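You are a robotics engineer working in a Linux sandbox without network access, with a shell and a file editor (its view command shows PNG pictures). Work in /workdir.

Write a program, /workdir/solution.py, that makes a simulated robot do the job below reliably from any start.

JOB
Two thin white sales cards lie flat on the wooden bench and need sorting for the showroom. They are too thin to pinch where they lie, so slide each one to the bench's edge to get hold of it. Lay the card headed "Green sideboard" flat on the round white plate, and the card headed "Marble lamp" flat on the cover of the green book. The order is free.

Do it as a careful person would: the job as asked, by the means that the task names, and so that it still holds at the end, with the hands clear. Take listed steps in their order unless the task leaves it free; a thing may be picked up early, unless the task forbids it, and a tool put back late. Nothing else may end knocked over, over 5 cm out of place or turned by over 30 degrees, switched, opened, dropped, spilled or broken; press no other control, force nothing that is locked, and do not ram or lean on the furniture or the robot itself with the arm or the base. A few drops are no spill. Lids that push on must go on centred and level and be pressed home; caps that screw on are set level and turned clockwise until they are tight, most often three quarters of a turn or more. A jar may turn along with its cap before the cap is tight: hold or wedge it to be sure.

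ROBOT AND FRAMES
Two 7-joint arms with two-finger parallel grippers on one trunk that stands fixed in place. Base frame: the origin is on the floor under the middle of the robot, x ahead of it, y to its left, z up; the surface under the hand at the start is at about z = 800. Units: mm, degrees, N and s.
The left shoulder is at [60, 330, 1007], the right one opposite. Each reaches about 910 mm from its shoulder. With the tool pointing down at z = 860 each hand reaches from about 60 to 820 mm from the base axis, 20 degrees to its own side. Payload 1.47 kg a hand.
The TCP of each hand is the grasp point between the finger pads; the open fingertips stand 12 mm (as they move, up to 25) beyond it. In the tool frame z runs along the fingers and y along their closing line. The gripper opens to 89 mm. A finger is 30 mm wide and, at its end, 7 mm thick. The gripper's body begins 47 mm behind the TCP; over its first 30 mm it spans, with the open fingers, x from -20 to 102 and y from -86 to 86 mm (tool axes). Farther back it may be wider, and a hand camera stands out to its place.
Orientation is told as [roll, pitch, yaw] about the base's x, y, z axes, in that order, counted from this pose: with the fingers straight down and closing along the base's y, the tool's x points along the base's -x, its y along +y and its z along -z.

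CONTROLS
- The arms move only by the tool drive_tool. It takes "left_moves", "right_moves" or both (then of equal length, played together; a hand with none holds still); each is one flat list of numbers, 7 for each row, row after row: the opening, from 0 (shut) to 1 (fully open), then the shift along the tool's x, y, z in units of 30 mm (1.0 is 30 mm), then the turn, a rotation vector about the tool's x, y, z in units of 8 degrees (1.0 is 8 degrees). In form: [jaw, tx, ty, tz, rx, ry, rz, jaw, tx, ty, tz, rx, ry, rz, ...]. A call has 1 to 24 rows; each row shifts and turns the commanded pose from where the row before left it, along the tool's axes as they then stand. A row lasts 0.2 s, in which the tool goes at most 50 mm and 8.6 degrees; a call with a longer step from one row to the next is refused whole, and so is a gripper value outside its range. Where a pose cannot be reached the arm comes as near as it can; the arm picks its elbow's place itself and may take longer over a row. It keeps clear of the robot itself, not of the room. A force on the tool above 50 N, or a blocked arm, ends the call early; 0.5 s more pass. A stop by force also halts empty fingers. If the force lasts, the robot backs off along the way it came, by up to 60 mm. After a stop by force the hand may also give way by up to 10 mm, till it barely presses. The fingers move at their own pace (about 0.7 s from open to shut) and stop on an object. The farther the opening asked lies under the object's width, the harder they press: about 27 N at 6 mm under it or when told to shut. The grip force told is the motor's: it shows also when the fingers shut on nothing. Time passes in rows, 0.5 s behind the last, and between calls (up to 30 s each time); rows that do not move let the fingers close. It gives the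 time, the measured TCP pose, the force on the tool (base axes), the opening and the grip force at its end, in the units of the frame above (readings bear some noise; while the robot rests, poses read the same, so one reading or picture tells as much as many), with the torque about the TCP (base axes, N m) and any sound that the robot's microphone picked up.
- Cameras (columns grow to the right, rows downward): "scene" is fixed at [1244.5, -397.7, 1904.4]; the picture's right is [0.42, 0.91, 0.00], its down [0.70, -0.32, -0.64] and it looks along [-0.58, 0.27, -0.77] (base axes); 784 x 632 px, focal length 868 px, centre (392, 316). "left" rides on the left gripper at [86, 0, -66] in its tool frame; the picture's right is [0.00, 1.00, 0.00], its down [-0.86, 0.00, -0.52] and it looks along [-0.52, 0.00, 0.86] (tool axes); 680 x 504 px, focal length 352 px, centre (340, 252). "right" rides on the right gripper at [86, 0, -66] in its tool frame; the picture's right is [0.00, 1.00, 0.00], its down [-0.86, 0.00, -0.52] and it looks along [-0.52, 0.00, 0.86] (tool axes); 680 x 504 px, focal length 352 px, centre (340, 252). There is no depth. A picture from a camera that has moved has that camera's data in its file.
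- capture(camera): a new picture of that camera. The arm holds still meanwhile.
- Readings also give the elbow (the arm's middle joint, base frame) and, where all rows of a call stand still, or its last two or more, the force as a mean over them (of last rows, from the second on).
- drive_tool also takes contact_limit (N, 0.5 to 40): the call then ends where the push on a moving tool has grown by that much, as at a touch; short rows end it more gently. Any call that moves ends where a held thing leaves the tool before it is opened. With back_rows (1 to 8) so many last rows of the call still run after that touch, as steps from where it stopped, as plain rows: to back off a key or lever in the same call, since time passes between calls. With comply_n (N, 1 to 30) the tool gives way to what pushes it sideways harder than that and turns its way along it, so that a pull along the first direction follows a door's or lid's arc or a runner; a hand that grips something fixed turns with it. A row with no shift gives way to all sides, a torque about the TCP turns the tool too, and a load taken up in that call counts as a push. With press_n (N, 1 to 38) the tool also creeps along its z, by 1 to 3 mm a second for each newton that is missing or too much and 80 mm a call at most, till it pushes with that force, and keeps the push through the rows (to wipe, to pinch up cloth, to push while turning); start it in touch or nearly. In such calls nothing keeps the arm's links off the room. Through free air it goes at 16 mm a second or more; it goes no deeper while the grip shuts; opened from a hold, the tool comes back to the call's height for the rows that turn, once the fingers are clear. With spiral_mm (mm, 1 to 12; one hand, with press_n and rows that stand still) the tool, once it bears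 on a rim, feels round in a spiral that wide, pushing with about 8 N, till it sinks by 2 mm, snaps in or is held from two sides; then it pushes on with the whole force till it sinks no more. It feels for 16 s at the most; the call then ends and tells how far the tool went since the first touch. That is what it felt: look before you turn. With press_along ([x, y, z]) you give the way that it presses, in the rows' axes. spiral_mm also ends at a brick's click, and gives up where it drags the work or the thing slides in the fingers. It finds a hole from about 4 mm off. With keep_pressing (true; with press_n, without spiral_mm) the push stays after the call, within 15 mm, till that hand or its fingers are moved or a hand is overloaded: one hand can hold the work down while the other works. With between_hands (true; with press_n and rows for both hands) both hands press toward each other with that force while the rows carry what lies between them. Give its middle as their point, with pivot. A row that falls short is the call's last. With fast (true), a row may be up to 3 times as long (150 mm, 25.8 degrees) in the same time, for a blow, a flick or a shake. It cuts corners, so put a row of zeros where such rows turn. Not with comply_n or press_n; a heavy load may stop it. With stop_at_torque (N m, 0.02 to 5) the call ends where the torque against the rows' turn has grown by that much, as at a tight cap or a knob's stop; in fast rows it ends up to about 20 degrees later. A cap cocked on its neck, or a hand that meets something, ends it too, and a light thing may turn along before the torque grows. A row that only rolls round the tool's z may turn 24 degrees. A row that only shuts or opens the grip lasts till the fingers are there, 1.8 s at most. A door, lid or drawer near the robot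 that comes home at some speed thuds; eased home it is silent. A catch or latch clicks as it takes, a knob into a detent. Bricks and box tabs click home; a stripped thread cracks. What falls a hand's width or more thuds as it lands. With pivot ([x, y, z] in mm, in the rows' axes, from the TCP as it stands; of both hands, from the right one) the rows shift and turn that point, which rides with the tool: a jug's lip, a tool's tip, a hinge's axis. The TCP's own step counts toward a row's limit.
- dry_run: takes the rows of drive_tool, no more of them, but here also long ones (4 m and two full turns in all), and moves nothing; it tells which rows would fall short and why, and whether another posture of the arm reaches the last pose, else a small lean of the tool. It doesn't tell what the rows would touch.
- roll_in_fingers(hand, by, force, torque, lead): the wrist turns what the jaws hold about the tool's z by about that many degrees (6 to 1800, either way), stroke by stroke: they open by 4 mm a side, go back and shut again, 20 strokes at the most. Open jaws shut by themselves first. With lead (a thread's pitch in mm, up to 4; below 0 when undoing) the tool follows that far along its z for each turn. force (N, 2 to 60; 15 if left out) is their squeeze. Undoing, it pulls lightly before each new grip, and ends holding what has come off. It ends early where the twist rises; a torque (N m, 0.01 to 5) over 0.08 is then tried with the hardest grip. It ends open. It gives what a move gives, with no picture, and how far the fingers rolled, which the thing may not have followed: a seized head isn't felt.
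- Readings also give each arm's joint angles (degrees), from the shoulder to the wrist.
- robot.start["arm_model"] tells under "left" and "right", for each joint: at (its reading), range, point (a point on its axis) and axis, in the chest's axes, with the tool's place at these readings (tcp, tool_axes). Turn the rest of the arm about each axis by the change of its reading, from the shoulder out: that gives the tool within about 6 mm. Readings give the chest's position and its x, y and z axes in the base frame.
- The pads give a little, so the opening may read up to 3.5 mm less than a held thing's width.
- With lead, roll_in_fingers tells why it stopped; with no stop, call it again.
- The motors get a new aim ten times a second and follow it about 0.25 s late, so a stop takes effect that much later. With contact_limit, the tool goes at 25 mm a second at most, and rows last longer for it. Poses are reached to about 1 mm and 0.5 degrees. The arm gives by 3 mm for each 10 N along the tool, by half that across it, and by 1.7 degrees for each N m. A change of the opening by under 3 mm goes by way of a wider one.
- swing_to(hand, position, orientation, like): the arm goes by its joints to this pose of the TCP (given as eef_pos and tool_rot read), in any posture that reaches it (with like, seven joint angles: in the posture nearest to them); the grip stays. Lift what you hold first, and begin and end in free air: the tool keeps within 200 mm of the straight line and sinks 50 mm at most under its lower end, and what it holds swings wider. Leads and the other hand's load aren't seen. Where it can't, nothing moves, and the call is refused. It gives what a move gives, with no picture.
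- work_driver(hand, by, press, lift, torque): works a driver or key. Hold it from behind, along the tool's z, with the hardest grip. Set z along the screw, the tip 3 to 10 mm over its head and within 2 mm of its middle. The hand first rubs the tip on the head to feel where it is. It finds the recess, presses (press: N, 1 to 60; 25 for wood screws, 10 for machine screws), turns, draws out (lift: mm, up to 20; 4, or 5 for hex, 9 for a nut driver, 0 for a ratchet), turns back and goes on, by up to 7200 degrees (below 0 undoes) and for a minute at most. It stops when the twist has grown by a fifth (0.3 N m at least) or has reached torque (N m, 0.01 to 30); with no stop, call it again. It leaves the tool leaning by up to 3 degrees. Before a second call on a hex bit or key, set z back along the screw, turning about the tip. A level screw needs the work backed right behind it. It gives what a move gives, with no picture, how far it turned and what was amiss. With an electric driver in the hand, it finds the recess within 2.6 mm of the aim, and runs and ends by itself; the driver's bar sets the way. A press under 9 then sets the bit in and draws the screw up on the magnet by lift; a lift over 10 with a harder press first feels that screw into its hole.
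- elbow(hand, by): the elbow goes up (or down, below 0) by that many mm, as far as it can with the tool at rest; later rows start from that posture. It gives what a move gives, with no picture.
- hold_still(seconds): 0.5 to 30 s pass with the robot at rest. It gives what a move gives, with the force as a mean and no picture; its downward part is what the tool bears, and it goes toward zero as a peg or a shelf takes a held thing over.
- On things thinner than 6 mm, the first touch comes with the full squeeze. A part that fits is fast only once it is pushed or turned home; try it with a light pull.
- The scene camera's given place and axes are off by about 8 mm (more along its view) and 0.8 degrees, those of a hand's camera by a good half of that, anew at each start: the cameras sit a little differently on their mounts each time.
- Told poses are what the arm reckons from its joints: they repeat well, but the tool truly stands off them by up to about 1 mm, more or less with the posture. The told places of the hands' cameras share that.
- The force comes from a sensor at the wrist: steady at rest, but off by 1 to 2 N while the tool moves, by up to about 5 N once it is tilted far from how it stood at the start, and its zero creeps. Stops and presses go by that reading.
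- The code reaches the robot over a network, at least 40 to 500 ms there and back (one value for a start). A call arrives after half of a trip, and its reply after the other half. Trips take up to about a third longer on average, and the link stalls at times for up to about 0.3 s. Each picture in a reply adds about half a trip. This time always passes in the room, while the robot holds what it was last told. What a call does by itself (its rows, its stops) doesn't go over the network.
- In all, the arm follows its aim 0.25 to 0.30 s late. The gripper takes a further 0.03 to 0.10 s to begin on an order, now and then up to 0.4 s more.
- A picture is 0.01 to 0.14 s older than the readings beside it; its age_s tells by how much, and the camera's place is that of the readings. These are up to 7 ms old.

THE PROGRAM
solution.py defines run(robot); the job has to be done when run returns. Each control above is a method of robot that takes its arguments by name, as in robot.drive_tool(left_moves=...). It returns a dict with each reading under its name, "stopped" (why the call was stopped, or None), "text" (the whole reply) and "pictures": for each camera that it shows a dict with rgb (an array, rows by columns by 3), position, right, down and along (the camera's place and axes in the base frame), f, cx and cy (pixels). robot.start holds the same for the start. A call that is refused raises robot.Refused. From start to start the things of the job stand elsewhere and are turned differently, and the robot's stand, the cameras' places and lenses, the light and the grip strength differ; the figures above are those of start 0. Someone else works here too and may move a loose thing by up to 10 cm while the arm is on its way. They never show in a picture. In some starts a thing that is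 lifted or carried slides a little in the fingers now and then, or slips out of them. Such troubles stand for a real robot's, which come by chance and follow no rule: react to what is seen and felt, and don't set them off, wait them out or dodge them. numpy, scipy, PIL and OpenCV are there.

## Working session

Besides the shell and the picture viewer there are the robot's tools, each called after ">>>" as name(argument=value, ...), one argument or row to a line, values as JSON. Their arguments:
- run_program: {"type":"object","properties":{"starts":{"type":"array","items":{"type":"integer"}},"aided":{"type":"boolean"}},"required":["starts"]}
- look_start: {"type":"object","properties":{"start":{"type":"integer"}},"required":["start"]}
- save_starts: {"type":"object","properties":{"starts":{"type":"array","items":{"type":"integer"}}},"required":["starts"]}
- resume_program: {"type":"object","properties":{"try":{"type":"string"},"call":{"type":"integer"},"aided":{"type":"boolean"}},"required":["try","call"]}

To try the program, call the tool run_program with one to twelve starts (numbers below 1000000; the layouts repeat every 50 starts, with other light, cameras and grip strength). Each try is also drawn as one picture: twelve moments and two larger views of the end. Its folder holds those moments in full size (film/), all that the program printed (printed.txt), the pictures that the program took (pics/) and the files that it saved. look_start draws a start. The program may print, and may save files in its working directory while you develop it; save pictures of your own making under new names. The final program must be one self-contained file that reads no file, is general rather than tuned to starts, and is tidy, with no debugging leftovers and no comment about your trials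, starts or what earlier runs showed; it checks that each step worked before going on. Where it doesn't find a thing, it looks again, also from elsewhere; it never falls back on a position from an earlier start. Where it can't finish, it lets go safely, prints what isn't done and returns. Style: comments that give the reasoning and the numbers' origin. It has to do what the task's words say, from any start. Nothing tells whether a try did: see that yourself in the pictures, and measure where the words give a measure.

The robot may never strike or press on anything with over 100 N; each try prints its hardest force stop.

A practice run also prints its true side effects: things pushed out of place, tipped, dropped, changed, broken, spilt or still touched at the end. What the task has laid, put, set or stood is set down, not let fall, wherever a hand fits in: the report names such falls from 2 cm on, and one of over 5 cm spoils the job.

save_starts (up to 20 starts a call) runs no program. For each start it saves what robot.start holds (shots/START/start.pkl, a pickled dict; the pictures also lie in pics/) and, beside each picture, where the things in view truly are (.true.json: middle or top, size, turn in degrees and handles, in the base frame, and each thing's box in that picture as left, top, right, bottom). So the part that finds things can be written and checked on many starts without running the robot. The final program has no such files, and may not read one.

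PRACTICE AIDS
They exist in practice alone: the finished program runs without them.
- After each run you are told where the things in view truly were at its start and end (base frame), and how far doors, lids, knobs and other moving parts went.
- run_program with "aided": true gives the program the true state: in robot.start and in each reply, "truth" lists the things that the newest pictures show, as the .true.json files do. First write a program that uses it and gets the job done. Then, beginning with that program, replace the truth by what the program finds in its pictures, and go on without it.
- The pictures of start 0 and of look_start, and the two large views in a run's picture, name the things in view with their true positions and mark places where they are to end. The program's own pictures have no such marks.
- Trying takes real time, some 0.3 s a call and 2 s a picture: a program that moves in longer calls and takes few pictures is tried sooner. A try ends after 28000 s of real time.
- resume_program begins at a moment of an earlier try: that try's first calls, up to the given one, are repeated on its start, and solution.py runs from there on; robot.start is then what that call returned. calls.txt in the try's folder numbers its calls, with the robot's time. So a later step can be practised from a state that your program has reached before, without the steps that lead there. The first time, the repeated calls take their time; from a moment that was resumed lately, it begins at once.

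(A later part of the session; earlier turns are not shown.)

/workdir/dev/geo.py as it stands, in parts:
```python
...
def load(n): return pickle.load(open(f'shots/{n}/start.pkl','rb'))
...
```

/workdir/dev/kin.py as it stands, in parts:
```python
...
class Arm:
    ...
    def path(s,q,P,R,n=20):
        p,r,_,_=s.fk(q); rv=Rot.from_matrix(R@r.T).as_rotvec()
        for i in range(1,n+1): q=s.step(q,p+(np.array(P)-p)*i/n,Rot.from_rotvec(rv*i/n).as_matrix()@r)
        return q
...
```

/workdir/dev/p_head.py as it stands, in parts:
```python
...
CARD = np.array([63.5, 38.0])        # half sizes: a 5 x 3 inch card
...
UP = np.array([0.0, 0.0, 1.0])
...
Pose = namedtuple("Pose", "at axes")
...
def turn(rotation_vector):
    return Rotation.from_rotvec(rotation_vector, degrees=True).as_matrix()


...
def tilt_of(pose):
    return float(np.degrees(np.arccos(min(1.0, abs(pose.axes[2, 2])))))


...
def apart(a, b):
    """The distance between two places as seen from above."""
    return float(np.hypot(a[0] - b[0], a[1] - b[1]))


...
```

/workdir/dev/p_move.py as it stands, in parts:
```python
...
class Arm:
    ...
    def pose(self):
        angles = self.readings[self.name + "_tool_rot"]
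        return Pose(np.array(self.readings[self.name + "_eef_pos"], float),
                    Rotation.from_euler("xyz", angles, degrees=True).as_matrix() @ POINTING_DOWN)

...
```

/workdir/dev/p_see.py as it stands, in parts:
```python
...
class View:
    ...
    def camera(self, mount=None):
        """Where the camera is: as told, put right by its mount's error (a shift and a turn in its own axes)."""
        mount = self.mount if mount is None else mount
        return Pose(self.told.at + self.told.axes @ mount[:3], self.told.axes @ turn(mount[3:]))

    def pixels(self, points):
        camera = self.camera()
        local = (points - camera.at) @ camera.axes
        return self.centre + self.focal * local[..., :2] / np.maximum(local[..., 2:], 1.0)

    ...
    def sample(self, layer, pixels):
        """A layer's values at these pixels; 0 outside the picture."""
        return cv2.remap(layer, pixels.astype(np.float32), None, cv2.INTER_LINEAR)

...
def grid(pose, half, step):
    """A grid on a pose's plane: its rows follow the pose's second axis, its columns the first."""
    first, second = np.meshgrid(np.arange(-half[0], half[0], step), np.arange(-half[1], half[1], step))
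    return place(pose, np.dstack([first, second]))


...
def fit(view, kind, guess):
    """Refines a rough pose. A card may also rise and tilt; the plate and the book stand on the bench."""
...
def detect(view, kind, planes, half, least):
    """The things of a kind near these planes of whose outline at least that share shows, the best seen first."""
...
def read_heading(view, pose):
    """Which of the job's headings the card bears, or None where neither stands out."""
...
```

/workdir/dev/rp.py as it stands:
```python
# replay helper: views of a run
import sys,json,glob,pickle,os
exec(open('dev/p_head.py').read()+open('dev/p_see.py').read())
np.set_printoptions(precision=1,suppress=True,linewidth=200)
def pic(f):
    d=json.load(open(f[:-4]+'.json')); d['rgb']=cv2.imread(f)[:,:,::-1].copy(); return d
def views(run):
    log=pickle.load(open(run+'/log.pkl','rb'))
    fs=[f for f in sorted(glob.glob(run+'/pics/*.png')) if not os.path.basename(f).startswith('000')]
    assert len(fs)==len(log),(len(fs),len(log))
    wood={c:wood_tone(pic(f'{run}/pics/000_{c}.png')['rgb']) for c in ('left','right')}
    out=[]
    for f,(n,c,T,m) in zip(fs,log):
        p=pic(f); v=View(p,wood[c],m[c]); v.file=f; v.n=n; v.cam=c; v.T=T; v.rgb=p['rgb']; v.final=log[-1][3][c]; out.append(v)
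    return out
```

View /workdir/runs/019_start16/film.png

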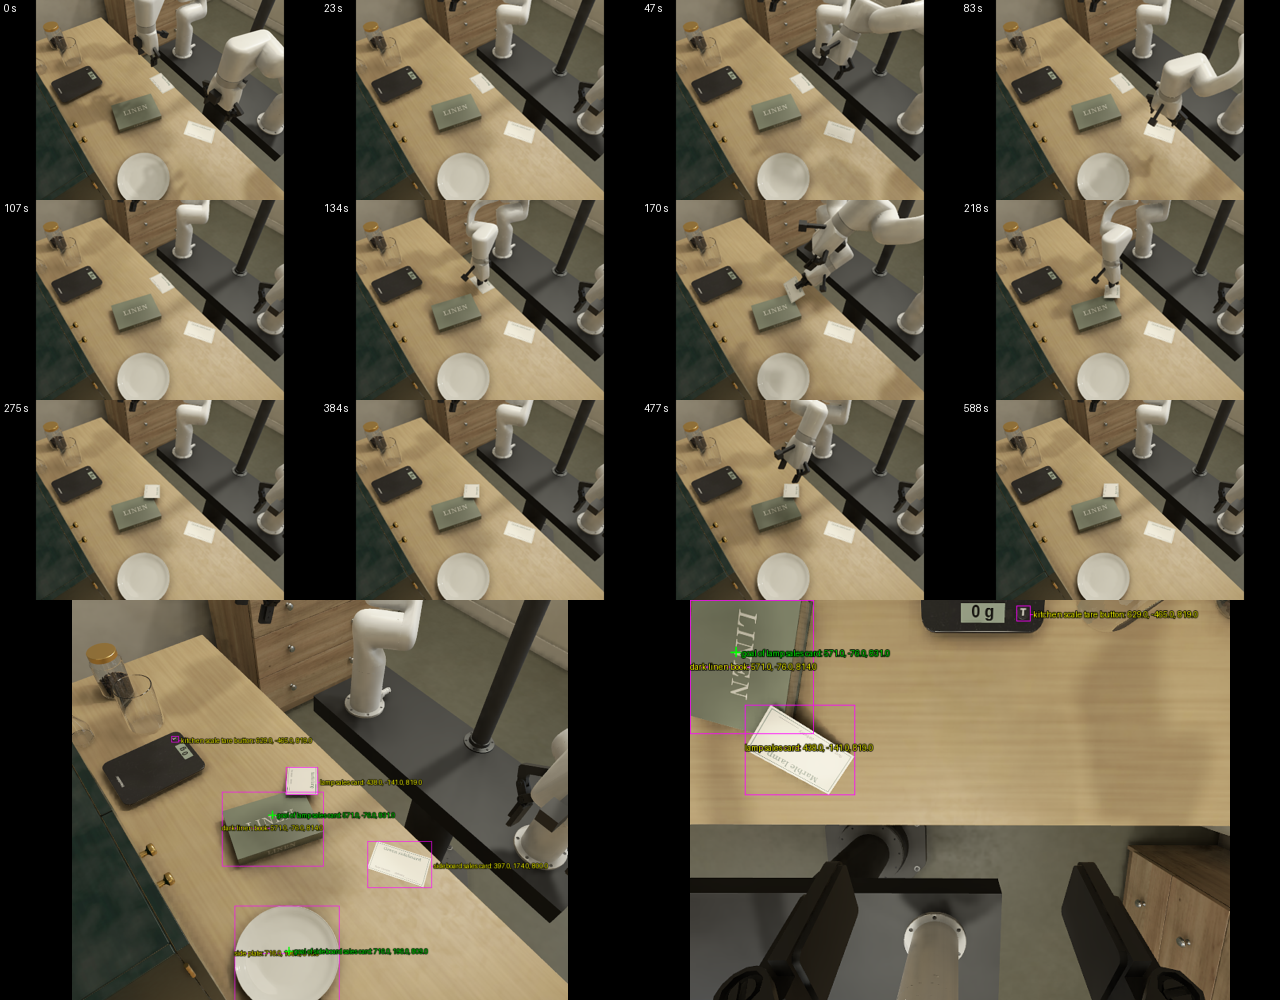

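```bash
cd /workdir && grep -n -A22 'INJECTED' runs/019_start16/printed.txt | cut -c1-200 | tail -5;  awk '/INJECTED/{f=1} f' runs/019_start16/printed.txt | cut -c1-200 | sed -n 1,40p; echo; awk '/INJECTED drop left/{f=1} f' runs/019_start15/printed.txt | cut -c1-200 | sed -n 1,40p
```

```text
97-    [142] t=210.3 drive r [438.8, -128.4, 850.1] F=[0.5, -0.3, 2.2] w=0.0 q=[67, 3, -39, 135, 3, 43, 26] el=[113, -290, 1297] stopped in row 5 (right hand): the force on the tool changed by as much
98-    [144] t=212.4 drive r [438.9, -128.3, 848.8] F=[-1.1, -0.9, 7.7] w=0.0 q=[67, 3, -39, 135, 3, 42, 26] el=[113, -290, 1297] 
99-    [145] t=217.9 drive r [417.1, -163.5, 835.2] F=[0.9, 0.9, 4.0] w=0.0 q=[65, -2, -40, 143, -2, 38, 27] el=[102, -319, 1301] 
100-    [146] t=221.6 drive r [407.2, -180.0, 828.1] F=[-2.7, -3.0, 9.2] w=0.0 q=[64, -4, -40, 147, -5, 37, 27] el=[98, -330, 1302] 
101-Looking again: "Marble lamp" is not under the fingertips
Looking INJECTED drop right 135
Looking again: the card slipped out of the fingers
> withdraw
    [120] t=174.6 drive r [410.9, -103.5, 930.5] F=[1.0, -0.2, 0.7] w=0.3 q=[60, -13, -4, 152, -84, 57, 42] el=[56, -344, 1304] 
    [121] t=177.9 drive l [390.4, 379.4, 1150.7] F=[1.0, 0.2, 0.4] w=88.8 q=[33, -49, -24, 127, -23, 79, 14] el=[-87, 452, 1235] 
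    [122] t=180.8 drive r [389.8, -379.8, 1150.0] F=[0.4, 0.3, 0.9] w=88.8 q=[48, -55, -30, 127, -33, 85, 23] el=[-63, -508, 1211] 
> survey
    [124] t=182.9 drive l [316.1, 173.6, 1019.6] F=[1.4, 0.5, 0.8] w=88.8 q=[37, -58, 6, 160, -18, 55, 49] el=[-119, 458, 1208] 
    [126] t=186.2 drive l [390.9, 380.7, 1149.9] F=[0.9, 0.1, 0.7] w=88.8 q=[33, -50, -25, 128, -23, 79, 13] el=[-88, 454, 1234] 
    [128] t=188.4 drive r [379.7, -116.6, 1019.5] F=[0.2, 0.0, 0.8] w=88.8 q=[54, -36, -10, 148, -35, 50, 64] el=[-8, -440, 1275] 
    [130] t=192.7 drive r [390.2, -379.8, 1150.4] F=[0.6, -0.1, 0.4] w=88.8 q=[48, -55, -30, 127, -33, 85, 24] el=[-63, -509, 1211] 
    [132] t=195.8 drive l [633.1, 196.3, 1020.3] F=[1.4, 0.4, 0.6] w=88.8 q=[44, 3, -30, 116, -10, 33, 22] el=[122, 306, 1297] 
    [134] t=199.5 drive l [388.9, 380.4, 1148.7] F=[0.6, 0.5, 0.1] w=88.8 q=[33, -50, -25, 128, -24, 79, 14] el=[-90, 455, 1232] 
    [136] t=202.7 drive r [489.4, -77.0, 1021.4] F=[0.4, 0.4, 1.2] w=88.8 q=[60, -13, -22, 130, -34, 43, 58] el=[68, -357, 1303] 
= survey Green [396.1 173.4 801.2] err [-0.9 -0.6  1.2] yerr 0.1 tilt 2.2/0 | Marbl [ 438.6 -127.8  823.3] err [-0.4  0.2  2.3] yerr 0.3 tilt 20.8/20 | plate [715.  195.4 820.5] err [-1.  -0.6  0.5] |
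> slide Marble lamp  
    [139] t=205.8 drive r [384.2, -127.2, 925.2] F=[0.2, 0.6, 0.5] w=88.8 q=[58, -27, -21, 154, -39, 39, 66] el=[29, -416, 1290] 
    [141] t=208.6 drive r [437.9, -128.5, 865.3] F=[0.4, 0.4, 0.4] w=0.0 q=[68, 1, -40, 134, 1, 46, 27] el=[109, -300, 1299] 
    [142] t=210.3 drive r [438.8, -128.4, 850.1] F=[0.5, -0.3, 2.2] w=0.0 q=[67, 3, -39, 135, 3, 43, 26] el=[113, -290, 1297] stopped in row 5 (right hand): the force on the tool changed by as much as
    [144] t=212.4 drive r [438.9, -128.3, 848.8] F=[-1.1, -0.9, 7.7] w=0.0 q=[67, 3, -39, 135, 3, 42, 26] el=[113, -290, 1297] 
    [145] t=217.9 drive r [417.1, -163.5, 835.2] F=[0.9, 0.9, 4.0] w=0.0 q=[65, -2, -40, 143, -2, 38, 27] el=[102, -319, 1301] 
    [146] t=221.6 drive r [407.2, -180.0, 828.1] F=[-2.7, -3.0, 9.2] w=0.0 q=[64, -4, -40, 147, -5, 37, 27] el=[98, -330, 1302] 
Looking again: "Marble lamp" is not under the fingertips
> withdraw
    [148] t=224.1 drive r [407.2, -179.6, 927.9] F=[0.1, 0.0, 0.7] w=0.0 q=[60, -18, -34, 139, -12, 57, 34] el=[60, -388, 1299] 
    [149] t=226.9 drive r [391.7, -379.0, 1149.4] F=[0.7, -0.2, 0.7] w=88.5 q=[44, -53, -29, 127, -30, 83, 20] el=[-71, -491, 1220] 
> survey
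    [151] t=229.0 drive l [314.9, 173.5, 1019.9] F=[1.5, 0.5, 0.3] w=88.8 q=[37, -58, 7, 160, -17, 56, 49] el=[-120, 457, 1207] 
    [153] t=233.0 drive l [391.1, 379.0, 1149.1] F=[1.0, 0.3, 0.0] w=88.8 q=[34, -49, -25, 128, -23, 79, 14] el=[-87, 454, 1234] 
    [155] t=236.0 drive r [357.4, -130.0, 1019.5] F=[1.0, 0.4, 1.0] w=88.5 q=[49, -41, -4, 152, -31, 52, 61] el=[-38, -449, 1262] 
    [157] t=240.3 drive r [389.3, -378.8, 1150.1] F=[0.7, 0.3, 0.8] w=88.5 q=[44, -54, -29, 127, -31, 83, 21] el=[-72, -494, 1218] 
    [159] t=243.5 drive l [634.1, 196.2, 1022.4] F=[1.4, 0.4, 0.4] w=88.8 q=[43, 3, -28, 116, -11, 32, 23] el=[122, 307, 1297] 
    [161] t=247.1 drive l [390.0, 380.7, 1148.5] F=[1.1, 0.0, -0.1] w=88.8 q=[34, -50, -25, 128, -24, 78, 14] el=[-89, 455, 1232] 
    [163] t=250.3 drive r [489.1, -76.4, 1021.2] F=[0.6, 0.1, 1.1] w=88.5 q=[54, -13, -18, 130, -32, 42, 57] el=[64, -352, 1304] 
= survey Green [396.3 173.4 801.2] err [-0.7 -0.6  1.2] yerr 0.0 tilt 2.2/0 | Marbl [ 437.9 -129.9  823. ] err [-1.1  0.1  2. ] yerr -0.4 tilt 20.7/19 | plate [715.1 195.3 820.5] err [-0.9 -0.7  0.5] 
> slide Marble lamp  
    [166] t=254.1 drive r [383.7, -128.3, 925.8] F=[0.3, 0.2, 0.7] w=88.5 q=[53, -27, -17, 154, -36, 38, 63] el=[20, -408, 1291] 
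    [168] t=256.9 drive r [437.4, -131.0, 865.4] F=[0.1, 0.3, 0.8] w=0.0 q=[61, 0, -33, 135, 0, 45, 28] el=[108, -303, 1300] 
    [169] t=258.5 drive r [437.9, -130.3, 849.1] F=[0.5, 0.2, 1.6] w=0.0 q=[61, 3, -33, 136, 2, 42, 26] el=[113, -294, 1298] stopped in row 5 (right hand): the force on the tool changed by as much as 
    [171] t=260.7 drive r [438.4, -130.3, 848.4] F=[-1.6, -0.7, 7.5] w=0.0 q=[61, 3, -33, 136, 2, 42, 26] el=[113, -294, 1298] 

Looking INJECTED drop left 75
Looking again: the card slipped out of the fingers
> withdraw
    [218] t=367.8 drive l [611.6, 182.8, 930.3] F=[-0.2, 0.0, -0.5] w=0.4 q=[45, 11, -18, 127, -97, 45, 44] el=[146, 266, 1285] 
    [219] t=371.2 drive r [389.4, -380.4, 1151.7] F=[-0.3, 0.1, 0.1] w=88.8 q=[42, -53, -28, 127, -29, 82, 20] el=[-76, -486, 1221] 
    [220] t=374.2 drive l [389.8, 379.7, 1150.4] F=[-0.5, 0.2, -0.6] w=88.8 q=[39, -51, -27, 127, -27, 81, 18] el=[-81, 474, 1227] 
> survey
    [222] t=376.4 drive l [579.7, 206.9, 1019.1] F=[0.0, 0.0, 0.0] w=88.8 q=[50, -9, -34, 127, -24, 34, 32] el=[82, 350, 1303] 
    [224] t=380.1 drive l [389.7, 380.9, 1149.2] F=[-0.1, -0.4, -0.3] w=88.8 q=[39, -52, -27, 128, -27, 80, 17] el=[-82, 476, 1224] 
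    [226] t=382.3 drive r [594.9, -191.2, 1019.9] F=[0.0, -0.8, 0.2] w=88.8 q=[56, -5, -39, 123, -21, 33, 31] el=[96, -336, 1302] 
= survey Green [640.9 195.4 821.8] err [-1.1  0.4  1.8] yerr -0.1 tilt 10.8/9 | plate [723.8 223.5 820.2] err [-2.2 -0.5  0.2] | Marbl [ 677.5 -190.   829.6] err [1.5 3.  1.6] yerr 0.1 tilt 2.9/0 | bo
> slide Green sideboard  
    [228] t=386.0 drive r [389.6, -379.9, 1149.5] F=[-0.2, 0.4, -0.3] w=88.8 q=[42, -53, -28, 128, -29, 82, 19] el=[-78, -486, 1220] 
    [230] t=389.2 drive l [588.5, 196.2, 927.2] F=[0.3, -0.3, -0.2] w=88.8 q=[55, 6, -40, 127, -6, 26, 20] el=[127, 294, 1295] 
    [232] t=393.6 drive l [641.1, 194.7, 865.0] F=[-0.4, 0.3, -0.1] w=0.0 q=[30, 32, -21, 93, 13, 58, -75] el=[238, 247, 1231] 
    [233] t=395.5 drive l [640.6, 195.5, 844.7] F=[-0.7, 0.0, 1.1] w=0.0 q=[30, 33, -21, 94, 14, 55, -76] el=[244, 246, 1226] stopped in row 6 (left hand): the force on the tool changed by as much as 
    [235] t=397.4 drive l [640.2, 195.5, 864.2] F=[-0.5, -0.3, -0.2] w=0.0 q=[30, 31, -21, 93, 13, 58, -75] el=[238, 249, 1231] 
    [236] t=398.5 drive l [653.9, 207.1, 865.0] F=[-0.2, 0.0, 0.0] w=0.0 q=[28, 34, -21, 90, 13, 59, -76] el=[248, 251, 1224] 
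    [237] t=400.5 drive l [654.2, 207.3, 842.6] F=[-0.7, 0.3, 0.7] w=0.0 q=[28, 35, -20, 91, 14, 56, -77] el=[254, 249, 1218] stopped in row 7 (left hand): the force on the tool changed by as much as 
    [239] t=402.4 drive l [653.6, 207.3, 864.6] F=[-0.2, -0.2, -0.6] w=0.0 q=[28, 33, -20, 90, 13, 59, -76] el=[248, 252, 1224] 
    [240] t=403.3 drive l [641.6, 195.2, 864.7] F=[-0.1, 0.2, -0.7] w=0.0 q=[29, 32, -20, 93, 12, 58, -74] el=[239, 250, 1231] 
    [241] t=405.2 drive l [640.8, 194.0, 844.4] F=[-0.7, 0.3, 0.7] w=0.0 q=[29, 33, -19, 94, 13, 55, -74] el=[244, 248, 1226] stopped in row 6 (left hand): the force on the tool changed by as much as 
    [243] t=407.1 drive l [641.1, 193.0, 864.8] F=[-0.7, 0.0, -0.6] w=0.0 q=[29, 31, -19, 93, 12, 57, -74] el=[239, 251, 1231] 
    [244] t=408.1 drive l [655.6, 207.8, 864.4] F=[-0.3, -0.1, -0.3] w=0.0 q=[27, 34, -19, 90, 12, 59, -76] el=[250, 254, 1223] 
    [245] t=410.1 drive l [656.4, 206.6, 842.2] F=[0.0, -0.2, 0.6] w=0.0 q=[26, 35, -18, 91, 13, 56, -76] el=[256, 252, 1217] stopped in row 7 (left hand): the force on the tool changed by as much as 
    [247] t=412.1 drive l [656.2, 207.5, 864.7] F=[-0.3, 0.1, -0.7] w=0.0 q=[26, 34, -18, 90, 12, 59, -76] el=[250, 255, 1224] 
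    [248] t=413.1 drive l [644.0, 194.5, 864.9] F=[-0.6, 0.0, -0.2] w=0.0 q=[28, 32, -18, 92, 11, 58, -74] el=[241, 252, 1230] 
    [249] t=415.0 drive l [643.8, 193.8, 844.6] F=[-0.3, 0.1, -0.1] w=0.0 q=[28, 33, -18, 93, 12, 55, -74] el=[247, 250, 1224] stopped in row 7 (left hand): the force on the tool changed by as much as
    [251] t=416.9 drive l [643.9, 194.0, 865.2] F=[-0.7, -0.1, -0.5] w=0.0 q=[28, 32, -18, 92, 11, 58, -73] el=[241, 253, 1230] 
    [252] t=418.0 drive l [656.5, 207.6, 864.4] F=[-0.5, -0.3, -0.6] w=0.0 q=[25, 34, -18, 89, 12, 59, -76] el=[252, 257, 1223] 
    [253] t=419.9 drive l [656.8, 206.4, 842.3] F=[-0.2, 0.3, 0.5] w=0.0 q=[25, 35, -17, 90, 12, 56, -76] el=[257, 254, 1217] stopped in row 6 (left hand): the force on the tool changed by as much as 
    [255] t=421.8 drive l [656.2, 206.5, 864.6] F=[-0.6, 0.0, -0.5] w=0.0 q=[25, 34, -17, 89, 11, 59, -75] el=[251, 257, 1224] 
    [256] t=422.9 drive l [645.2, 194.5, 864.9] F=[-0.4, -0.2, -0.2] w=0.0 q=[27, 32, -17, 92, 10, 58, -73] el=[243, 255, 1229] 
    [257] t=424.9 drive l [645.3, 195.5, 844.5] F=[-0.2, -0.2, 0.4] w=0.0 q=[26, 33, -16, 93, 11, 55, -74] el=[249, 254, 1224] stopped in row 7 (left hand): the force on the tool changed by as much as
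    [259] t=426.8 drive l [645.1, 195.6, 864.5] F=[-0.4, -0.2, -0.6] w=0.0 q=[26, 32, -16, 92, 10, 58, -74] el=[243, 256, 1230] 
    [260] t=427.7 drive l [656.8, 206.6, 865.7] F=[-0.5, -0.4, -0.3] w=0.0 q=[25, 34, -16, 89, 10, 59, -75] el=[251, 259, 1224] 
    [261] t=429.8 drive l [657.0, 206.6, 842.1] F=[-0.9, 0.2, 0.6] w=0.0 q=[24, 35, -16, 90, 11, 56, -75] el=[258, 257, 1217] stopped in row 7 (left hand): the force on the tool changed by as much as 
    [263] t=431.7 drive l [656.9, 206.9, 865.7] F=[-0.6, 0.0, -0.5] w=0.0 q=[24, 33, -16, 89, 10, 59, -74] el=[251, 260, 1224] 
    [264] t=432.6 drive l [645.3, 195.2, 863.9] F=[-0.5, 0.2, -0.6] w=0.0 q=[26, 32, -16, 92, 10, 58, -73] el=[244, 257, 1230] 
    [265] t=434.6 drive l [645.4, 193.7, 844.8] F=[-0.3, 0.4, 0.9] w=0.0 q=[25, 33, -15, 93, 10, 55, -73] el=[249, 256, 1224] stopped in row 6 (left hand): the force on the tool changed by as much as 
```

```bash
cd /workdir && cat > dev/t_plate.py <<'EOF'
exec(open('dev/rp.py').read())
from multiprocessing import Pool
def one(run):
    out=[];ims=[]
    try: vs=views(run)
    except Exception as e: return [f'{run} {e}'],[]
    for v in vs:
        t=v.T.get('sideboard sales card'); p=v.T.get('side plate')
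        if not t or not p: continue
        c=np.array(t['centre'])
        if apart(c,p['centre'])>30 or c[2]>816: continue
        px=v.pixels(c)
        if not(60<px[0]<620 and 40<px[1]<330): continue
        pl=[Pose(np.array([c[0],c[1],800+h]),np.eye(3)) for h in (3,22)]
        fs=detect(v,'card',pl,(150,150),0.3)
        out.append(f"{run} {os.path.basename(v.file)} off {apart(c,p['centre']):.0f} tilt {t['tilt']} "+' | '.join(f"{f.pose.at-c} t{tilt_of(f.pose):.1f} seen {f.seen:.2f} {read_heading(v,f.pose)}" for f in fs))
        x,y=np.rint(px).astype(int); im=np.pad(v.rgb,((120,120),(120,120),(0,0)))[y:y+240,x:x+240,::-1]; ims.append(im)
    return out,ims[:1]
if __name__=='__main__':
    runs=sorted(r for r in glob.glob('runs/*') if os.path.exists(r+'/log.pkl') and r[5:8] in sys.argv[1:])
    allims=[]
    for o,ims in Pool(6).map(one,runs):
        print('\n'.join(o)); allims+=ims
    while len(allims)%6: allims.append(allims[0]*0)
    cv2.imwrite('dev/a.jpg',np.vstack([np.hstack(allims[i:i+6]) for i in range(0,len(allims),6)]))
EOF
nproc; python3 dev/t_plate.py 010 011 012 018 019 | cut -c1-220
```

```text
2
runs/010_start1 232_left.png off 2 tilt 1 [-0.7  0.7 -2. ] t1.3 seen 1.00 Green sideboard
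runs/011_start0 117_left.png off 2 tilt 1 [ 0.1  0.9 -0.7] t1.0 seen 1.00 Green sideboard
runs/011_start0 162_left.png off 2 tilt 1 [-0.6 -1.3  1.8] t1.0 seen 1.00 Green sideboard
runs/011_start0 174_left.png off 2 tilt 1 [ 0.1  0.9 -0.3] t1.7 seen 1.00 Green sideboard
runs/011_start19 208_left.png off 2 tilt 3 [-0.1 -1.6  0.9] t3.5 seen 0.98 Green sideboard
runs/011_start19 228_left.png off 2 tilt 3 [ 0.5 -0.8 -0.1] t4.1 seen 0.98 Green sideboard
runs/011_start2 198_left.png off 3 tilt 3 [ 0.2 -0.5 -1.1] t1.9 seen 0.90 Green sideboard | [-58.7 -12.   16.3] t17.1 seen 0.37 None
runs/011_start9 148_left.png off 2 tilt 3 [-1.8 -0.5  0.2] t2.2 seen 0.89 Green sideboard
runs/011_start9 201_left.png off 2 tilt 3 [-1.8 -0.2  0.8] t2.0 seen 0.89 Green sideboard
runs/012_start2 227_left.png off 4 tilt 3 [-0.1 -0.8 -0.2] t2.0 seen 0.92 Green sideboard
runs/012_start3 134_left.png off 5 tilt 3 [-1.2 -0.8  1.9] t3.7 seen 0.90 Green sideboard
runs/012_start3 179_left.png off 5 tilt 3 [-1.5 -4.   4.9] t3.7 seen 0.89 Green sideboard
runs/012_start3 191_left.png off 5 tilt 3 [-1.2 -0.6  2.5] t4.3 seen 0.90 Green sideboard | [-65.6 -20.   -6.8] t16.4 seen 0.42 None
runs/012_start4 160_left.png off 9 tilt 3 [-0.6 -0.8  2.4] t4.1 seen 1.00 Green sideboard
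runs/012_start4 202_left.png off 9 tilt 3 [ 0.4 -1.9  1.7] t3.4 seen 0.83 None | [-15.7 -68.9  52.1] t22.2 seen 0.37 None
runs/012_start4 214_left.png off 9 tilt 3 [-0.1 -0.4  2.7] t4.8 seen 1.00 Green sideboard
runs/012_start5 153_left.png off 8 tilt 3 [ 0.2 -1.   1. ] t3.7 seen 0.97 Green sideboard
runs/012_start5 183_left.png off 8 tilt 3 [ 0.6 -0.7  1.8] t4.3 seen 0.97 Green sideboard
runs/012_start5 233_left.png off 8 tilt 3 [ 1.2 -0.7  2. ] t4.5 seen 0.98 Green sideboard
runs/012_start6 204_left.png off 2 tilt 3 [-0.4 -0.3  1.4] t2.2 seen 0.89 Green sideboard | [ 43.2 -34.3  -1.9] t0.6 seen 0.38 None
runs/012_start7 118_left.png off 4 tilt 4 [-1.3 -1.3  1. ] t3.5 seen 0.90 Green sideboard
runs/012_start7 162_left.png off 4 tilt 4 [-0.1 -4.2  3.5] t4.2 seen 0.60 None
runs/012_start7 174_left.png off 4 tilt 4 [-0.6 -0.6  0.5] t2.7 seen 0.90 Green sideboard
runs/018_start10 220_left.png off 4 tilt 4 [-1.1 -0.6  0.9] t2.6 seen 0.90 Green sideboard | [ 30.9 -41.6  -2.7] t1.1 seen 0.37 None
runs/018_start11 152_left.png off 1 tilt 2 [-0.5 -1.5  2.6] t2.1 seen 0.79 Green sideboard
runs/018_start11 165_left.png off 1 tilt 2 [-4.2 -2.9  1.5] t2.4 seen 0.80 None
runs/018_start11 177_left.png off 1 tilt 2 [ 0.3 -1.2  2.6] t2.3 seen 0.78 Green sideboard
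runs/018_start11 180_left.png off 1 tilt 2 [ 0.5 -1.3  1.4] t2.5 seen 0.78 Green sideboard
runs/018_start11 201_left.png off 1 tilt 2 [-0.4 -3.3  0.4] t2.4 seen 0.79 Green sideboard
runs/018_start11 204_left.png off 1 tilt 2 [ 0.7 -1.5  1.2] t2.3 seen 0.78 Green sideboard
runs/018_start11 208_left.png off 1 tilt 2 [0.9 0.9 2.6] t2.3 seen 0.80 Green sideboard
runs/018_start11 254_left.png off 1 tilt 2 [ 0.4 -1.1  2.4] t2.3 seen 0.78 Green sideboard
runs/018_start11 263_left.png off 1 tilt 2 [ 0.4 -1.4  1.6] t2.4 seen 0.78 Green sideboard
runs/018_start11 275_left.png off 1 tilt 2 [ 1.1 -1.4  3. ] t2.4 seen 0.78 Green sideboard
runs/018_start11 278_left.png off 1 tilt 2 [ 0.3 -1.5  2. ] t2.0 seen 0.78 Green sideboard
runs/018_start11 298_left.png off 1 tilt 2 [ -6.9   4.9 -22.8] t12.2 seen 0.84 None
runs/018_start12 154_left.png off 1 tilt 2 [-0.7  0.4 -1.7] t2.4 seen 1.00 Green sideboard
runs/018_start12 218_left.png off 1 tilt 2 [-0.   0.7 -1.8] t2.2 seen 1.00 Green sideboard
runs/018_start13 112_left.png off 3 tilt 2 [-0.3 -0.   0.8] t3.7 seen 0.85 Green sideboard
runs/018_start13 165_left.png off 3 tilt 2 [0.5 0.8 0.6] t4.7 seen 0.85 Green sideboard
runs/018_start14 161_left.png off 1 tilt 1 [-0.3 -0.4  3.1] t2.0 seen 1.00 Green sideboard
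runs/018_start14 220_left.png off 1 tilt 1 [0.2 0.8 2.2] t2.8 seen 1.00 Green sideboard
runs/018_start8 157_left.png off 4 tilt 4 [-2.3 -0.6  3.4] t3.1 seen 0.91 None
runs/018_start8 170_left.png off 4 tilt 4 [-0.9 -0.9  2. ] t2.9 seen 0.92 None
runs/018_start8 173_left.png off 4 tilt 4 [-0.9 -0.7  1.8] t3.1 seen 0.92 None
runs/018_start8 213_left.png off 4 tilt 4 [ -6.8 -14.3  23.3] t6.1 seen 0.74 None | [26.  25.  -5.4] t3.0 seen 0.34 None
runs/018_start8 226_left.png off 4 tilt 4 [-0.9 -0.3  3.1] t3.2 seen 0.91 None
runs/018_start8 234_left.png off 4 tilt 4 [-0.8 -0.3  3.2] t3.4 seen 0.91 None
runs/018_start8 238_left.png off 4 tilt 4 [-1.1 -1.   1.8] t2.8 seen 0.92 Green sideboard
runs/018_start8 252_left.png off 4 tilt 4 [-0.7 -0.5  3.1] t2.8 seen 0.91 None
runs/018_start8 260_left.png off 4 tilt 4 [-0.7 -0.2  2.9] t3.3 seen 0.90 None
runs/018_start8 264_left.png off 4 tilt 4 [-5.4 -0.4  8. ] t12.8 seen 0.78 None
runs/018_start8 267_left.png off 4 tilt 4 [-1.  -0.8  1.8] t2.8 seen 0.92 Green sideboard

runs/019_start14 372_left.png off 4 tilt 3 [ 0.3 -0.3  0.9] t3.5 seen 0.87 Green sideboard
runs/019_start14 423_left.png off 4 tilt 3 [0.5 0.6 0.9] t4.6 seen 0.87 Green sideboard
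runs/019_start14 477_left.png off 4 tilt 3 [0.4 0.5 1. ] t4.7 seen 0.87 Green sideboard


runs/019_start17 218_left.png off 7 tilt 3 [-3.8 -2.5 10.3] t4.8 seen 0.96 None
runs/019_start17 272_left.png off 7 tilt 3 [-0.8  0.4  0.1] t4.8 seen 0.97 Green sideboard
runs/019_start17 284_left.png off 7 tilt 3 [-0.5  0.7 -0.7] t4.1 seen 0.97 Green sideboard
runs/019_start17 334_left.png off 7 tilt 3 [-0.5  0.2 -0.1] t4.5 seen 0.97 Green sideboard

runs/019_start7 297_left.png off 2 tilt 1 [-1.3 -1.3  1.2] t1.0 seen 1.00 Green sideboard
```

View /workdir/dev/a.jpg

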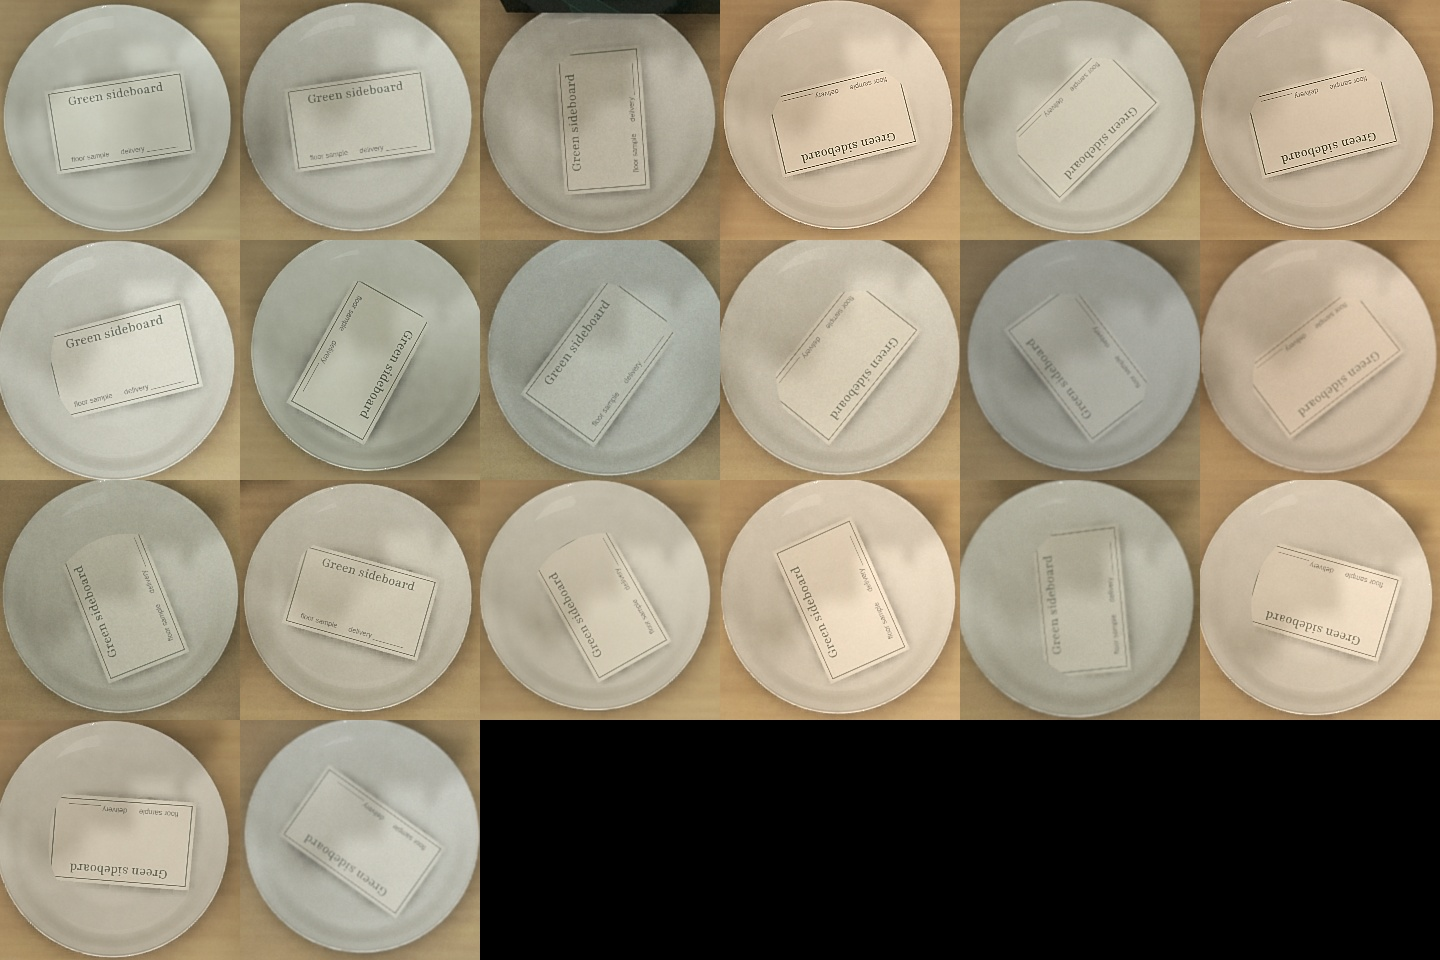

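```bash
cd /workdir && cat > dev/t_bands.py <<'EOF'
# collects (view, fitted pose, true name) for cards in all logged runs -> dev/bands.pkl (rectified card faces)
exec(open('dev/rp.py').read())
from multiprocessing import Pool
NM={'sideboard sales card':'Green sideboard','lamp sales card':'Marble lamp'}
def one(run):
    out=[]
    try: vs=views(run)
    except Exception as e: return []
    for v in vs:
        for tn,name in NM.items():
            t=v.T.get(tn)
            if not t: continue
            c=np.array(t['centre'],float); px=v.pixels(c)
            if not(40<px[0]<640 and 30<px[1]<420): continue
            if c[2]>835: continue
            g=Pose(c,turn(UP*t['yaw']))
            f=fit(v,'card',g)
            if f.seen<0.62:
                fs=detect(v,'card',[Pose(c,np.eye(3))],(100,100),0.62)
                if not fs or apart(fs[0].pose.at,c)>12: continue
                f=fs[0]
            d=np.linalg.norm(f.pose.at-v.camera().at)
            face=v.sample(v.grey,v.pixels(grid(f.pose,CARD,0.4)))[::-1]
            out.append(dict(run=run,file=v.file,name=name,seen=f.seen,dist=d,face=face.astype(np.float16),focal=v.focal,z=c[2],pose=tuple(f.pose),read=read_heading(v,f.pose)))
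    return out
if __name__=='__main__':
    runs=sorted(r for r in glob.glob('runs/*') if os.path.exists(r+'/log.pkl') and r[5:8] in sys.argv[1:])
    al=sum(Pool(2).map(one,runs),[])
    pickle.dump(al,open('dev/bands.pkl','wb'))
    print(len(al),'wrong',sum(a['read'] not in (None,a['name']) for a in al),'none',sum(a['read'] is None for a in al))
    for a in al:
        if a['read']!=a['name']: print(a['file'],a['name'],a['read'],f"seen {a['seen']:.2f} dist {a['dist']:.0f} z {a['z']}")
EOF
time python3 dev/t_bands.py 010 011 012 018 019 | cut -c1-200 | head -150
```

```text
1148 wrong 0 none 283
runs/010_start1/pics/048_right.png Marble lamp None seen 0.87 dist 219 z 800.0
runs/010_start1/pics/071_right.png Marble lamp None seen 0.78 dist 131 z 800.0
runs/010_start1/pics/073_right.png Marble lamp None seen 0.78 dist 130 z 800.0
runs/010_start1/pics/076_right.png Marble lamp None seen 0.78 dist 130 z 800.0
runs/010_start1/pics/099_right.png Marble lamp None seen 0.77 dist 131 z 800.0
runs/010_start1/pics/101_right.png Marble lamp None seen 0.78 dist 131 z 800.0
runs/010_start1/pics/104_right.png Marble lamp None seen 0.77 dist 131 z 800.0
runs/010_start1/pics/173_left.png Green sideboard None seen 0.85 dist 139 z 800.0
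runs/010_start1/pics/177_left.png Green sideboard None seen 0.85 dist 138 z 800.0
runs/010_start1/pics/179_left.png Green sideboard None seen 0.84 dist 137 z 800.0
runs/010_start1/pics/201_left.png Green sideboard None seen 0.85 dist 139 z 800.0
runs/010_start1/pics/220_right.png Marble lamp None seen 0.71 dist 497 z 828.0
runs/011_start0/pics/077_left.png Green sideboard None seen 0.83 dist 140 z 800.0
runs/011_start0/pics/081_left.png Green sideboard None seen 0.83 dist 139 z 800.0
runs/011_start0/pics/084_left.png Green sideboard None seen 0.83 dist 139 z 800.0
runs/011_start0/pics/132_right.png Marble lamp None seen 0.76 dist 130 z 800.0
runs/011_start0/pics/136_right.png Marble lamp None seen 0.76 dist 130 z 800.0
runs/011_start0/pics/140_right.png Marble lamp None seen 0.75 dist 130 z 800.0
runs/011_start0/pics/143_right.png Marble lamp None seen 0.76 dist 129 z 800.0
runs/011_start19/pics/009_left.png Green sideboard None seen 0.65 dist 418 z 800.0
runs/011_start19/pics/019_left.png Green sideboard None seen 0.68 dist 374 z 800.0
runs/011_start19/pics/046_left.png Green sideboard None seen 0.62 dist 397 z 800.0
runs/011_start19/pics/046_left.png Marble lamp None seen 0.63 dist 330 z 800.0
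runs/011_start19/pics/053_left.png Green sideboard None seen 0.64 dist 364 z 800.0
runs/011_start19/pics/060_right.png Marble lamp None seen 0.63 dist 332 z 800.0
runs/011_start19/pics/067_right.png Marble lamp None seen 0.94 dist 229 z 800.0
runs/011_start19/pics/094_left.png Marble lamp None seen 0.76 dist 135 z 800.0
runs/011_start19/pics/098_left.png Marble lamp None seen 0.76 dist 135 z 800.0
runs/011_start19/pics/102_left.png Marble lamp None seen 0.76 dist 134 z 800.0
runs/011_start19/pics/106_left.png Marble lamp None seen 0.76 dist 134 z 800.0
runs/011_start19/pics/109_left.png Marble lamp None seen 0.76 dist 134 z 800.0
runs/011_start19/pics/165_left.png Green sideboard None seen 0.76 dist 135 z 800.0
runs/011_start19/pics/169_left.png Green sideboard None seen 0.77 dist 134 z 800.0
runs/011_start19/pics/172_left.png Green sideboard None seen 0.78 dist 133 z 800.0
runs/011_start19/pics/176_left.png Green sideboard None seen 0.78 dist 132 z 800.0
runs/011_start19/pics/179_left.png Green sideboard None seen 0.78 dist 132 z 800.0
runs/011_start19/pics/208_left.png Marble lamp None seen 0.81 dist 392 z 828.0
runs/011_start19/pics/219_right.png Marble lamp None seen 0.89 dist 130 z 828.0
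runs/011_start19/pics/221_right.png Marble lamp None seen 0.89 dist 130 z 828.0
runs/011_start2/pics/009_left.png Green sideboard None seen 0.92 dist 382 z 800.0
runs/011_start2/pics/040_right.png Marble lamp None seen 0.78 dist 434 z 800.0
runs/011_start2/pics/103_right.png Marble lamp None seen 0.81 dist 132 z 800.0
runs/011_start2/pics/107_right.png Marble lamp None seen 0.82 dist 132 z 800.0
runs/011_start2/pics/156_left.png Green sideboard None seen 0.79 dist 138 z 800.0
runs/011_start2/pics/160_left.png Green sideboard None seen 0.81 dist 138 z 800.0
runs/011_start2/pics/164_left.png Green sideboard None seen 0.82 dist 137 z 800.0
runs/011_start2/pics/166_left.png Green sideboard None seen 0.81 dist 137 z 800.0
runs/011_start9/pics/029_left.png Green sideboard None seen 0.85 dist 368 z 800.0
runs/011_start9/pics/039_left.png Green sideboard None seen 0.87 dist 396 z 800.0
runs/011_start9/pics/109_left.png Green sideboard None seen 0.84 dist 136 z 800.0
runs/011_start9/pics/113_left.png Green sideboard None seen 0.84 dist 135 z 800.0
runs/011_start9/pics/116_left.png Green sideboard None seen 0.84 dist 135 z 800.0
runs/012_start2/pics/009_left.png Green sideboard None seen 0.92 dist 382 z 800.0
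runs/012_start2/pics/096_right.png Marble lamp None seen 0.81 dist 301 z 800.0
runs/012_start2/pics/133_right.png Marble lamp None seen 0.81 dist 134 z 800.0
runs/012_start2/pics/137_right.png Marble lamp None seen 0.81 dist 133 z 800.0
runs/012_start2/pics/139_right.png Marble lamp None seen 0.81 dist 133 z 800.0
runs/012_start2/pics/186_left.png Green sideboard None seen 0.79 dist 138 z 800.0
runs/012_start2/pics/190_left.png Green sideboard None seen 0.81 dist 137 z 800.0
runs/012_start2/pics/193_left.png Green sideboard None seen 0.81 dist 137 z 800.0
runs/012_start2/pics/196_left.png Green sideboard None seen 0.82 dist 137 z 800.0
runs/012_start3/pics/039_left.png Green sideboard None seen 0.62 dist 428 z 800.0
runs/012_start3/pics/096_left.png Green sideboard None seen 0.86 dist 129 z 800.0
runs/012_start3/pics/100_left.png Green sideboard None seen 0.86 dist 127 z 800.0
runs/012_start3/pics/102_left.png Green sideboard None seen 0.86 dist 127 z 800.0
runs/012_start3/pics/158_right.png Marble lamp None seen 0.85 dist 129 z 800.0
runs/012_start3/pics/162_right.png Marble lamp None seen 0.85 dist 128 z 800.0
runs/012_start4/pics/009_left.png Marble lamp None seen 0.87 dist 432 z 800.0
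runs/012_start4/pics/033_left.png Green sideboard None seen 0.87 dist 390 z 800.0
runs/012_start4/pics/038_right.png Marble lamp None seen 0.63 dist 394 z 800.0
runs/012_start4/pics/062_left.png Marble lamp None seen 0.86 dist 445 z 800.0
runs/012_start4/pics/072_left.png Marble lamp None seen 0.77 dist 435 z 800.0
runs/012_start4/pics/076_left.png Green sideboard None seen 0.94 dist 222 z 800.0
runs/012_start4/pics/122_left.png Green sideboard None seen 0.78 dist 131 z 800.0
runs/012_start4/pics/126_left.png Green sideboard None seen 0.79 dist 130 z 800.0
runs/012_start4/pics/128_left.png Green sideboard None seen 0.78 dist 130 z 800.0
runs/012_start4/pics/202_left.png Green sideboard None seen 0.83 dist 513 z 810.0
runs/012_start5/pics/053_left.png Marble lamp None seen 0.72 dist 406 z 800.0
runs/012_start5/pics/080_left.png Green sideboard None seen 0.74 dist 92 z 800.0
runs/012_start5/pics/088_left.png Marble lamp None seen 0.74 dist 415 z 800.0
runs/012_start5/pics/107_left.png Green sideboard None seen 0.88 dist 284 z 800.0
runs/012_start5/pics/114_left.png Green sideboard None seen 0.80 dist 122 z 800.0
runs/012_start5/pics/118_left.png Green sideboard None seen 0.79 dist 121 z 800.0
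runs/012_start5/pics/121_left.png Green sideboard None seen 0.80 dist 120 z 800.0
runs/012_start5/pics/175_right.png Marble lamp None seen 0.83 dist 130 z 800.0
runs/012_start5/pics/201_right.png Marble lamp None seen 0.83 dist 130 z 800.0
runs/012_start5/pics/203_right.png Marble lamp None seen 0.83 dist 130 z 800.0
runs/012_start6/pics/024_right.png Marble lamp None seen 0.76 dist 371 z 800.0
runs/012_start6/pics/029_left.png Green sideboard None seen 0.70 dist 321 z 800.0
runs/012_start6/pics/072_right.png Marble lamp None seen 0.76 dist 316 z 800.0
runs/012_start6/pics/115_right.png Marble lamp None seen 0.84 dist 120 z 800.0
runs/012_start6/pics/168_left.png Green sideboard None seen 0.83 dist 126 z 800.0
runs/012_start6/pics/171_left.png Green sideboard None seen 0.82 dist 126 z 800.0
runs/012_start6/pics/175_left.png Green sideboard None seen 0.82 dist 125 z 800.0
runs/012_start7/pics/032_left.png Green sideboard None seen 0.93 dist 226 z 800.0
runs/012_start7/pics/081_left.png Green sideboard None seen 0.76 dist 135 z 800.0
runs/012_start7/pics/085_left.png Green sideboard None seen 0.76 dist 134 z 800.0
runs/012_start7/pics/093_right.png Marble lamp None seen 0.70 dist 430 z 800.0
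runs/012_start7/pics/099_right.png Marble lamp None seen 0.71 dist 433 z 800.0
runs/012_start7/pics/136_right.png Marble lamp None seen 0.74 dist 141 z 800.0
runs/012_start7/pics/140_right.png Marble lamp None seen 0.74 dist 141 z 800.0
runs/012_start7/pics/144_right.png Marble lamp None seen 0.76 dist 140 z 800.0
runs/018_start10/pics/009_left.png Marble lamp None seen 0.85 dist 448 z 800.0
runs/018_start10/pics/023_left.png Green sideboard None seen 0.65 dist 353 z 800.0
runs/018_start10/pics/116_right.png Marble lamp None seen 0.79 dist 123 z 800.0
runs/018_start10/pics/121_right.png Marble lamp None seen 0.80 dist 121 z 800.0
runs/018_start10/pics/170_left.png Green sideboard None seen 0.84 dist 130 z 800.0
runs/018_start10/pics/176_left.png Green sideboard None seen 0.85 dist 126 z 800.0
runs/018_start10/pics/182_left.png Green sideboard None seen 0.87 dist 123 z 800.0
runs/018_start10/pics/187_left.png Green sideboard None seen 0.84 dist 132 z 800.0
runs/018_start10/pics/190_left.png Green sideboard None seen 0.84 dist 130 z 800.0
runs/018_start10/pics/208_right.png Marble lamp None seen 0.73 dist 468 z 828.0
runs/018_start11/pics/115_left.png Green sideboard None seen 0.78 dist 134 z 800.0
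runs/018_start11/pics/120_left.png Green sideboard None seen 0.79 dist 133 z 800.0
runs/018_start11/pics/219_right.png Marble lamp None seen 0.78 dist 134 z 800.0
runs/018_start11/pics/224_right.png Marble lamp None seen 0.78 dist 132 z 800.0
runs/018_start12/pics/024_right.png Marble lamp None seen 0.68 dist 379 z 800.0
runs/018_start12/pics/106_left.png Green sideboard None seen 0.78 dist 139 z 800.0
runs/018_start12/pics/112_left.png Green sideboard None seen 0.78 dist 138 z 800.0
runs/018_start12/pics/119_left.png Green sideboard None seen 0.79 dist 137 z 800.0
runs/018_start12/pics/122_left.png Green sideboard None seen 0.79 dist 136 z 800.0
runs/018_start12/pics/172_right.png Marble lamp None seen 0.76 dist 126 z 800.0
runs/018_start12/pics/178_right.png Marble lamp None seen 0.78 dist 123 z 800.0
runs/018_start12/pics/184_right.png Marble lamp None seen 0.79 dist 122 z 800.0
runs/018_start12/pics/188_right.png Marble lamp None seen 0.79 dist 121 z 800.0
runs/018_start13/pics/014_right.png Marble lamp None seen 0.67 dist 348 z 800.0
runs/018_start13/pics/041_right.png Green sideboard None seen 0.69 dist 494 z 800.0
runs/018_start13/pics/074_left.png Green sideboard None seen 0.75 dist 141 z 800.0
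runs/018_start13/pics/078_left.png Green sideboard None seen 0.75 dist 140 z 800.0
runs/018_start13/pics/130_right.png Marble lamp None seen 0.78 dist 130 z 800.0
runs/018_start13/pics/135_right.png Marble lamp None seen 0.78 dist 129 z 800.0
runs/018_start14/pics/057_left.png Green sideboard None seen 0.65 dist 348 z 800.0
runs/018_start14/pics/067_left.png Marble lamp None seen 0.90 dist 438 z 800.0
runs/018_start14/pics/106_right.png Marble lamp None seen 0.82 dist 342 z 800.0
runs/018_start14/pics/118_left.png Green sideboard None seen 0.76 dist 131 z 800.0
runs/018_start14/pics/124_left.png Green sideboard None seen 0.77 dist 131 z 800.0
runs/018_start14/pics/129_left.png Green sideboard None seen 0.78 dist 130 z 800.0
runs/018_start14/pics/169_right.png Marble lamp None seen 0.82 dist 342 z 800.0
runs/018_start14/pics/179_right.png Marble lamp None seen 0.85 dist 133 z 800.0
runs/018_start14/pics/185_right.png Marble lamp None seen 0.87 dist 130 z 800.0
runs/018_start14/pics/190_right.png Marble lamp None seen 0.88 dist 129 z 800.0
runs/018_start8/pics/039_left.png Green sideboard None seen 0.63 dist 349 z 800.0
runs/018_start8/pics/071_left.png Green sideboard None seen 0.63 dist 244 z 800.0
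runs/018_start8/pics/074_left.png Green sideboard None seen 0.65 dist 220 z 800.0
runs/018_start8/pics/111_right.png Green sideboard None seen 0.78 dist 127 z 800.0
runs/018_start8/pics/118_right.png Green sideboard None seen 0.78 dist 126 z 800.0
runs/018_start8/pics/122_right.png Green sideboard None seen 0.79 dist 126 z 800.0
runs/018_start8/pics/157_left.png Green sideboard None seen 0.91 dist 325 z 809.0
runs/018_start8/pics/170_left.png Green sideboard None seen 0.92 dist 231 z 809.0
real	0m43.723s
user	1m23.067s
sys	0m2.035s
```

```bash
cd /workdir && cat > dev/t_b2.py <<'EOF'
exec(open('dev/rp.py').read())
al=pickle.load(open('dev/bands.pkl','rb'))
sel=[a for a in al if a['read'] is None and a['seen']>0.86 and a['dist']>170]
print(len(sel),len([a for a in al if a['seen']>0.86 and a['dist']>170]))
ims=[]
for a in sel[:40]:
    f=a['face'].astype(np.float32); lo,hi=np.percentile(f,[1,99]); im=np.clip((f-lo)/(hi-lo)*255,0,255).astype(np.uint8); im=cv2.cvtColor(im,cv2.COLOR_GRAY2BGR)
    cv2.putText(im,f"{a['file'][5:-4].replace('/pics/',' ')} {a['dist']:.0f}",(15,100),0,0.5,(0,0,255),1); ims.append(im)
while len(ims)%5: ims.append(ims[0]*0)
cv2.imwrite('dev/a.jpg',np.vstack([np.hstack(ims[i:i+5]) for i in range(0,len(ims),5)]))
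EOF
python3 dev/t_b2.py
```

```text
31 804
```

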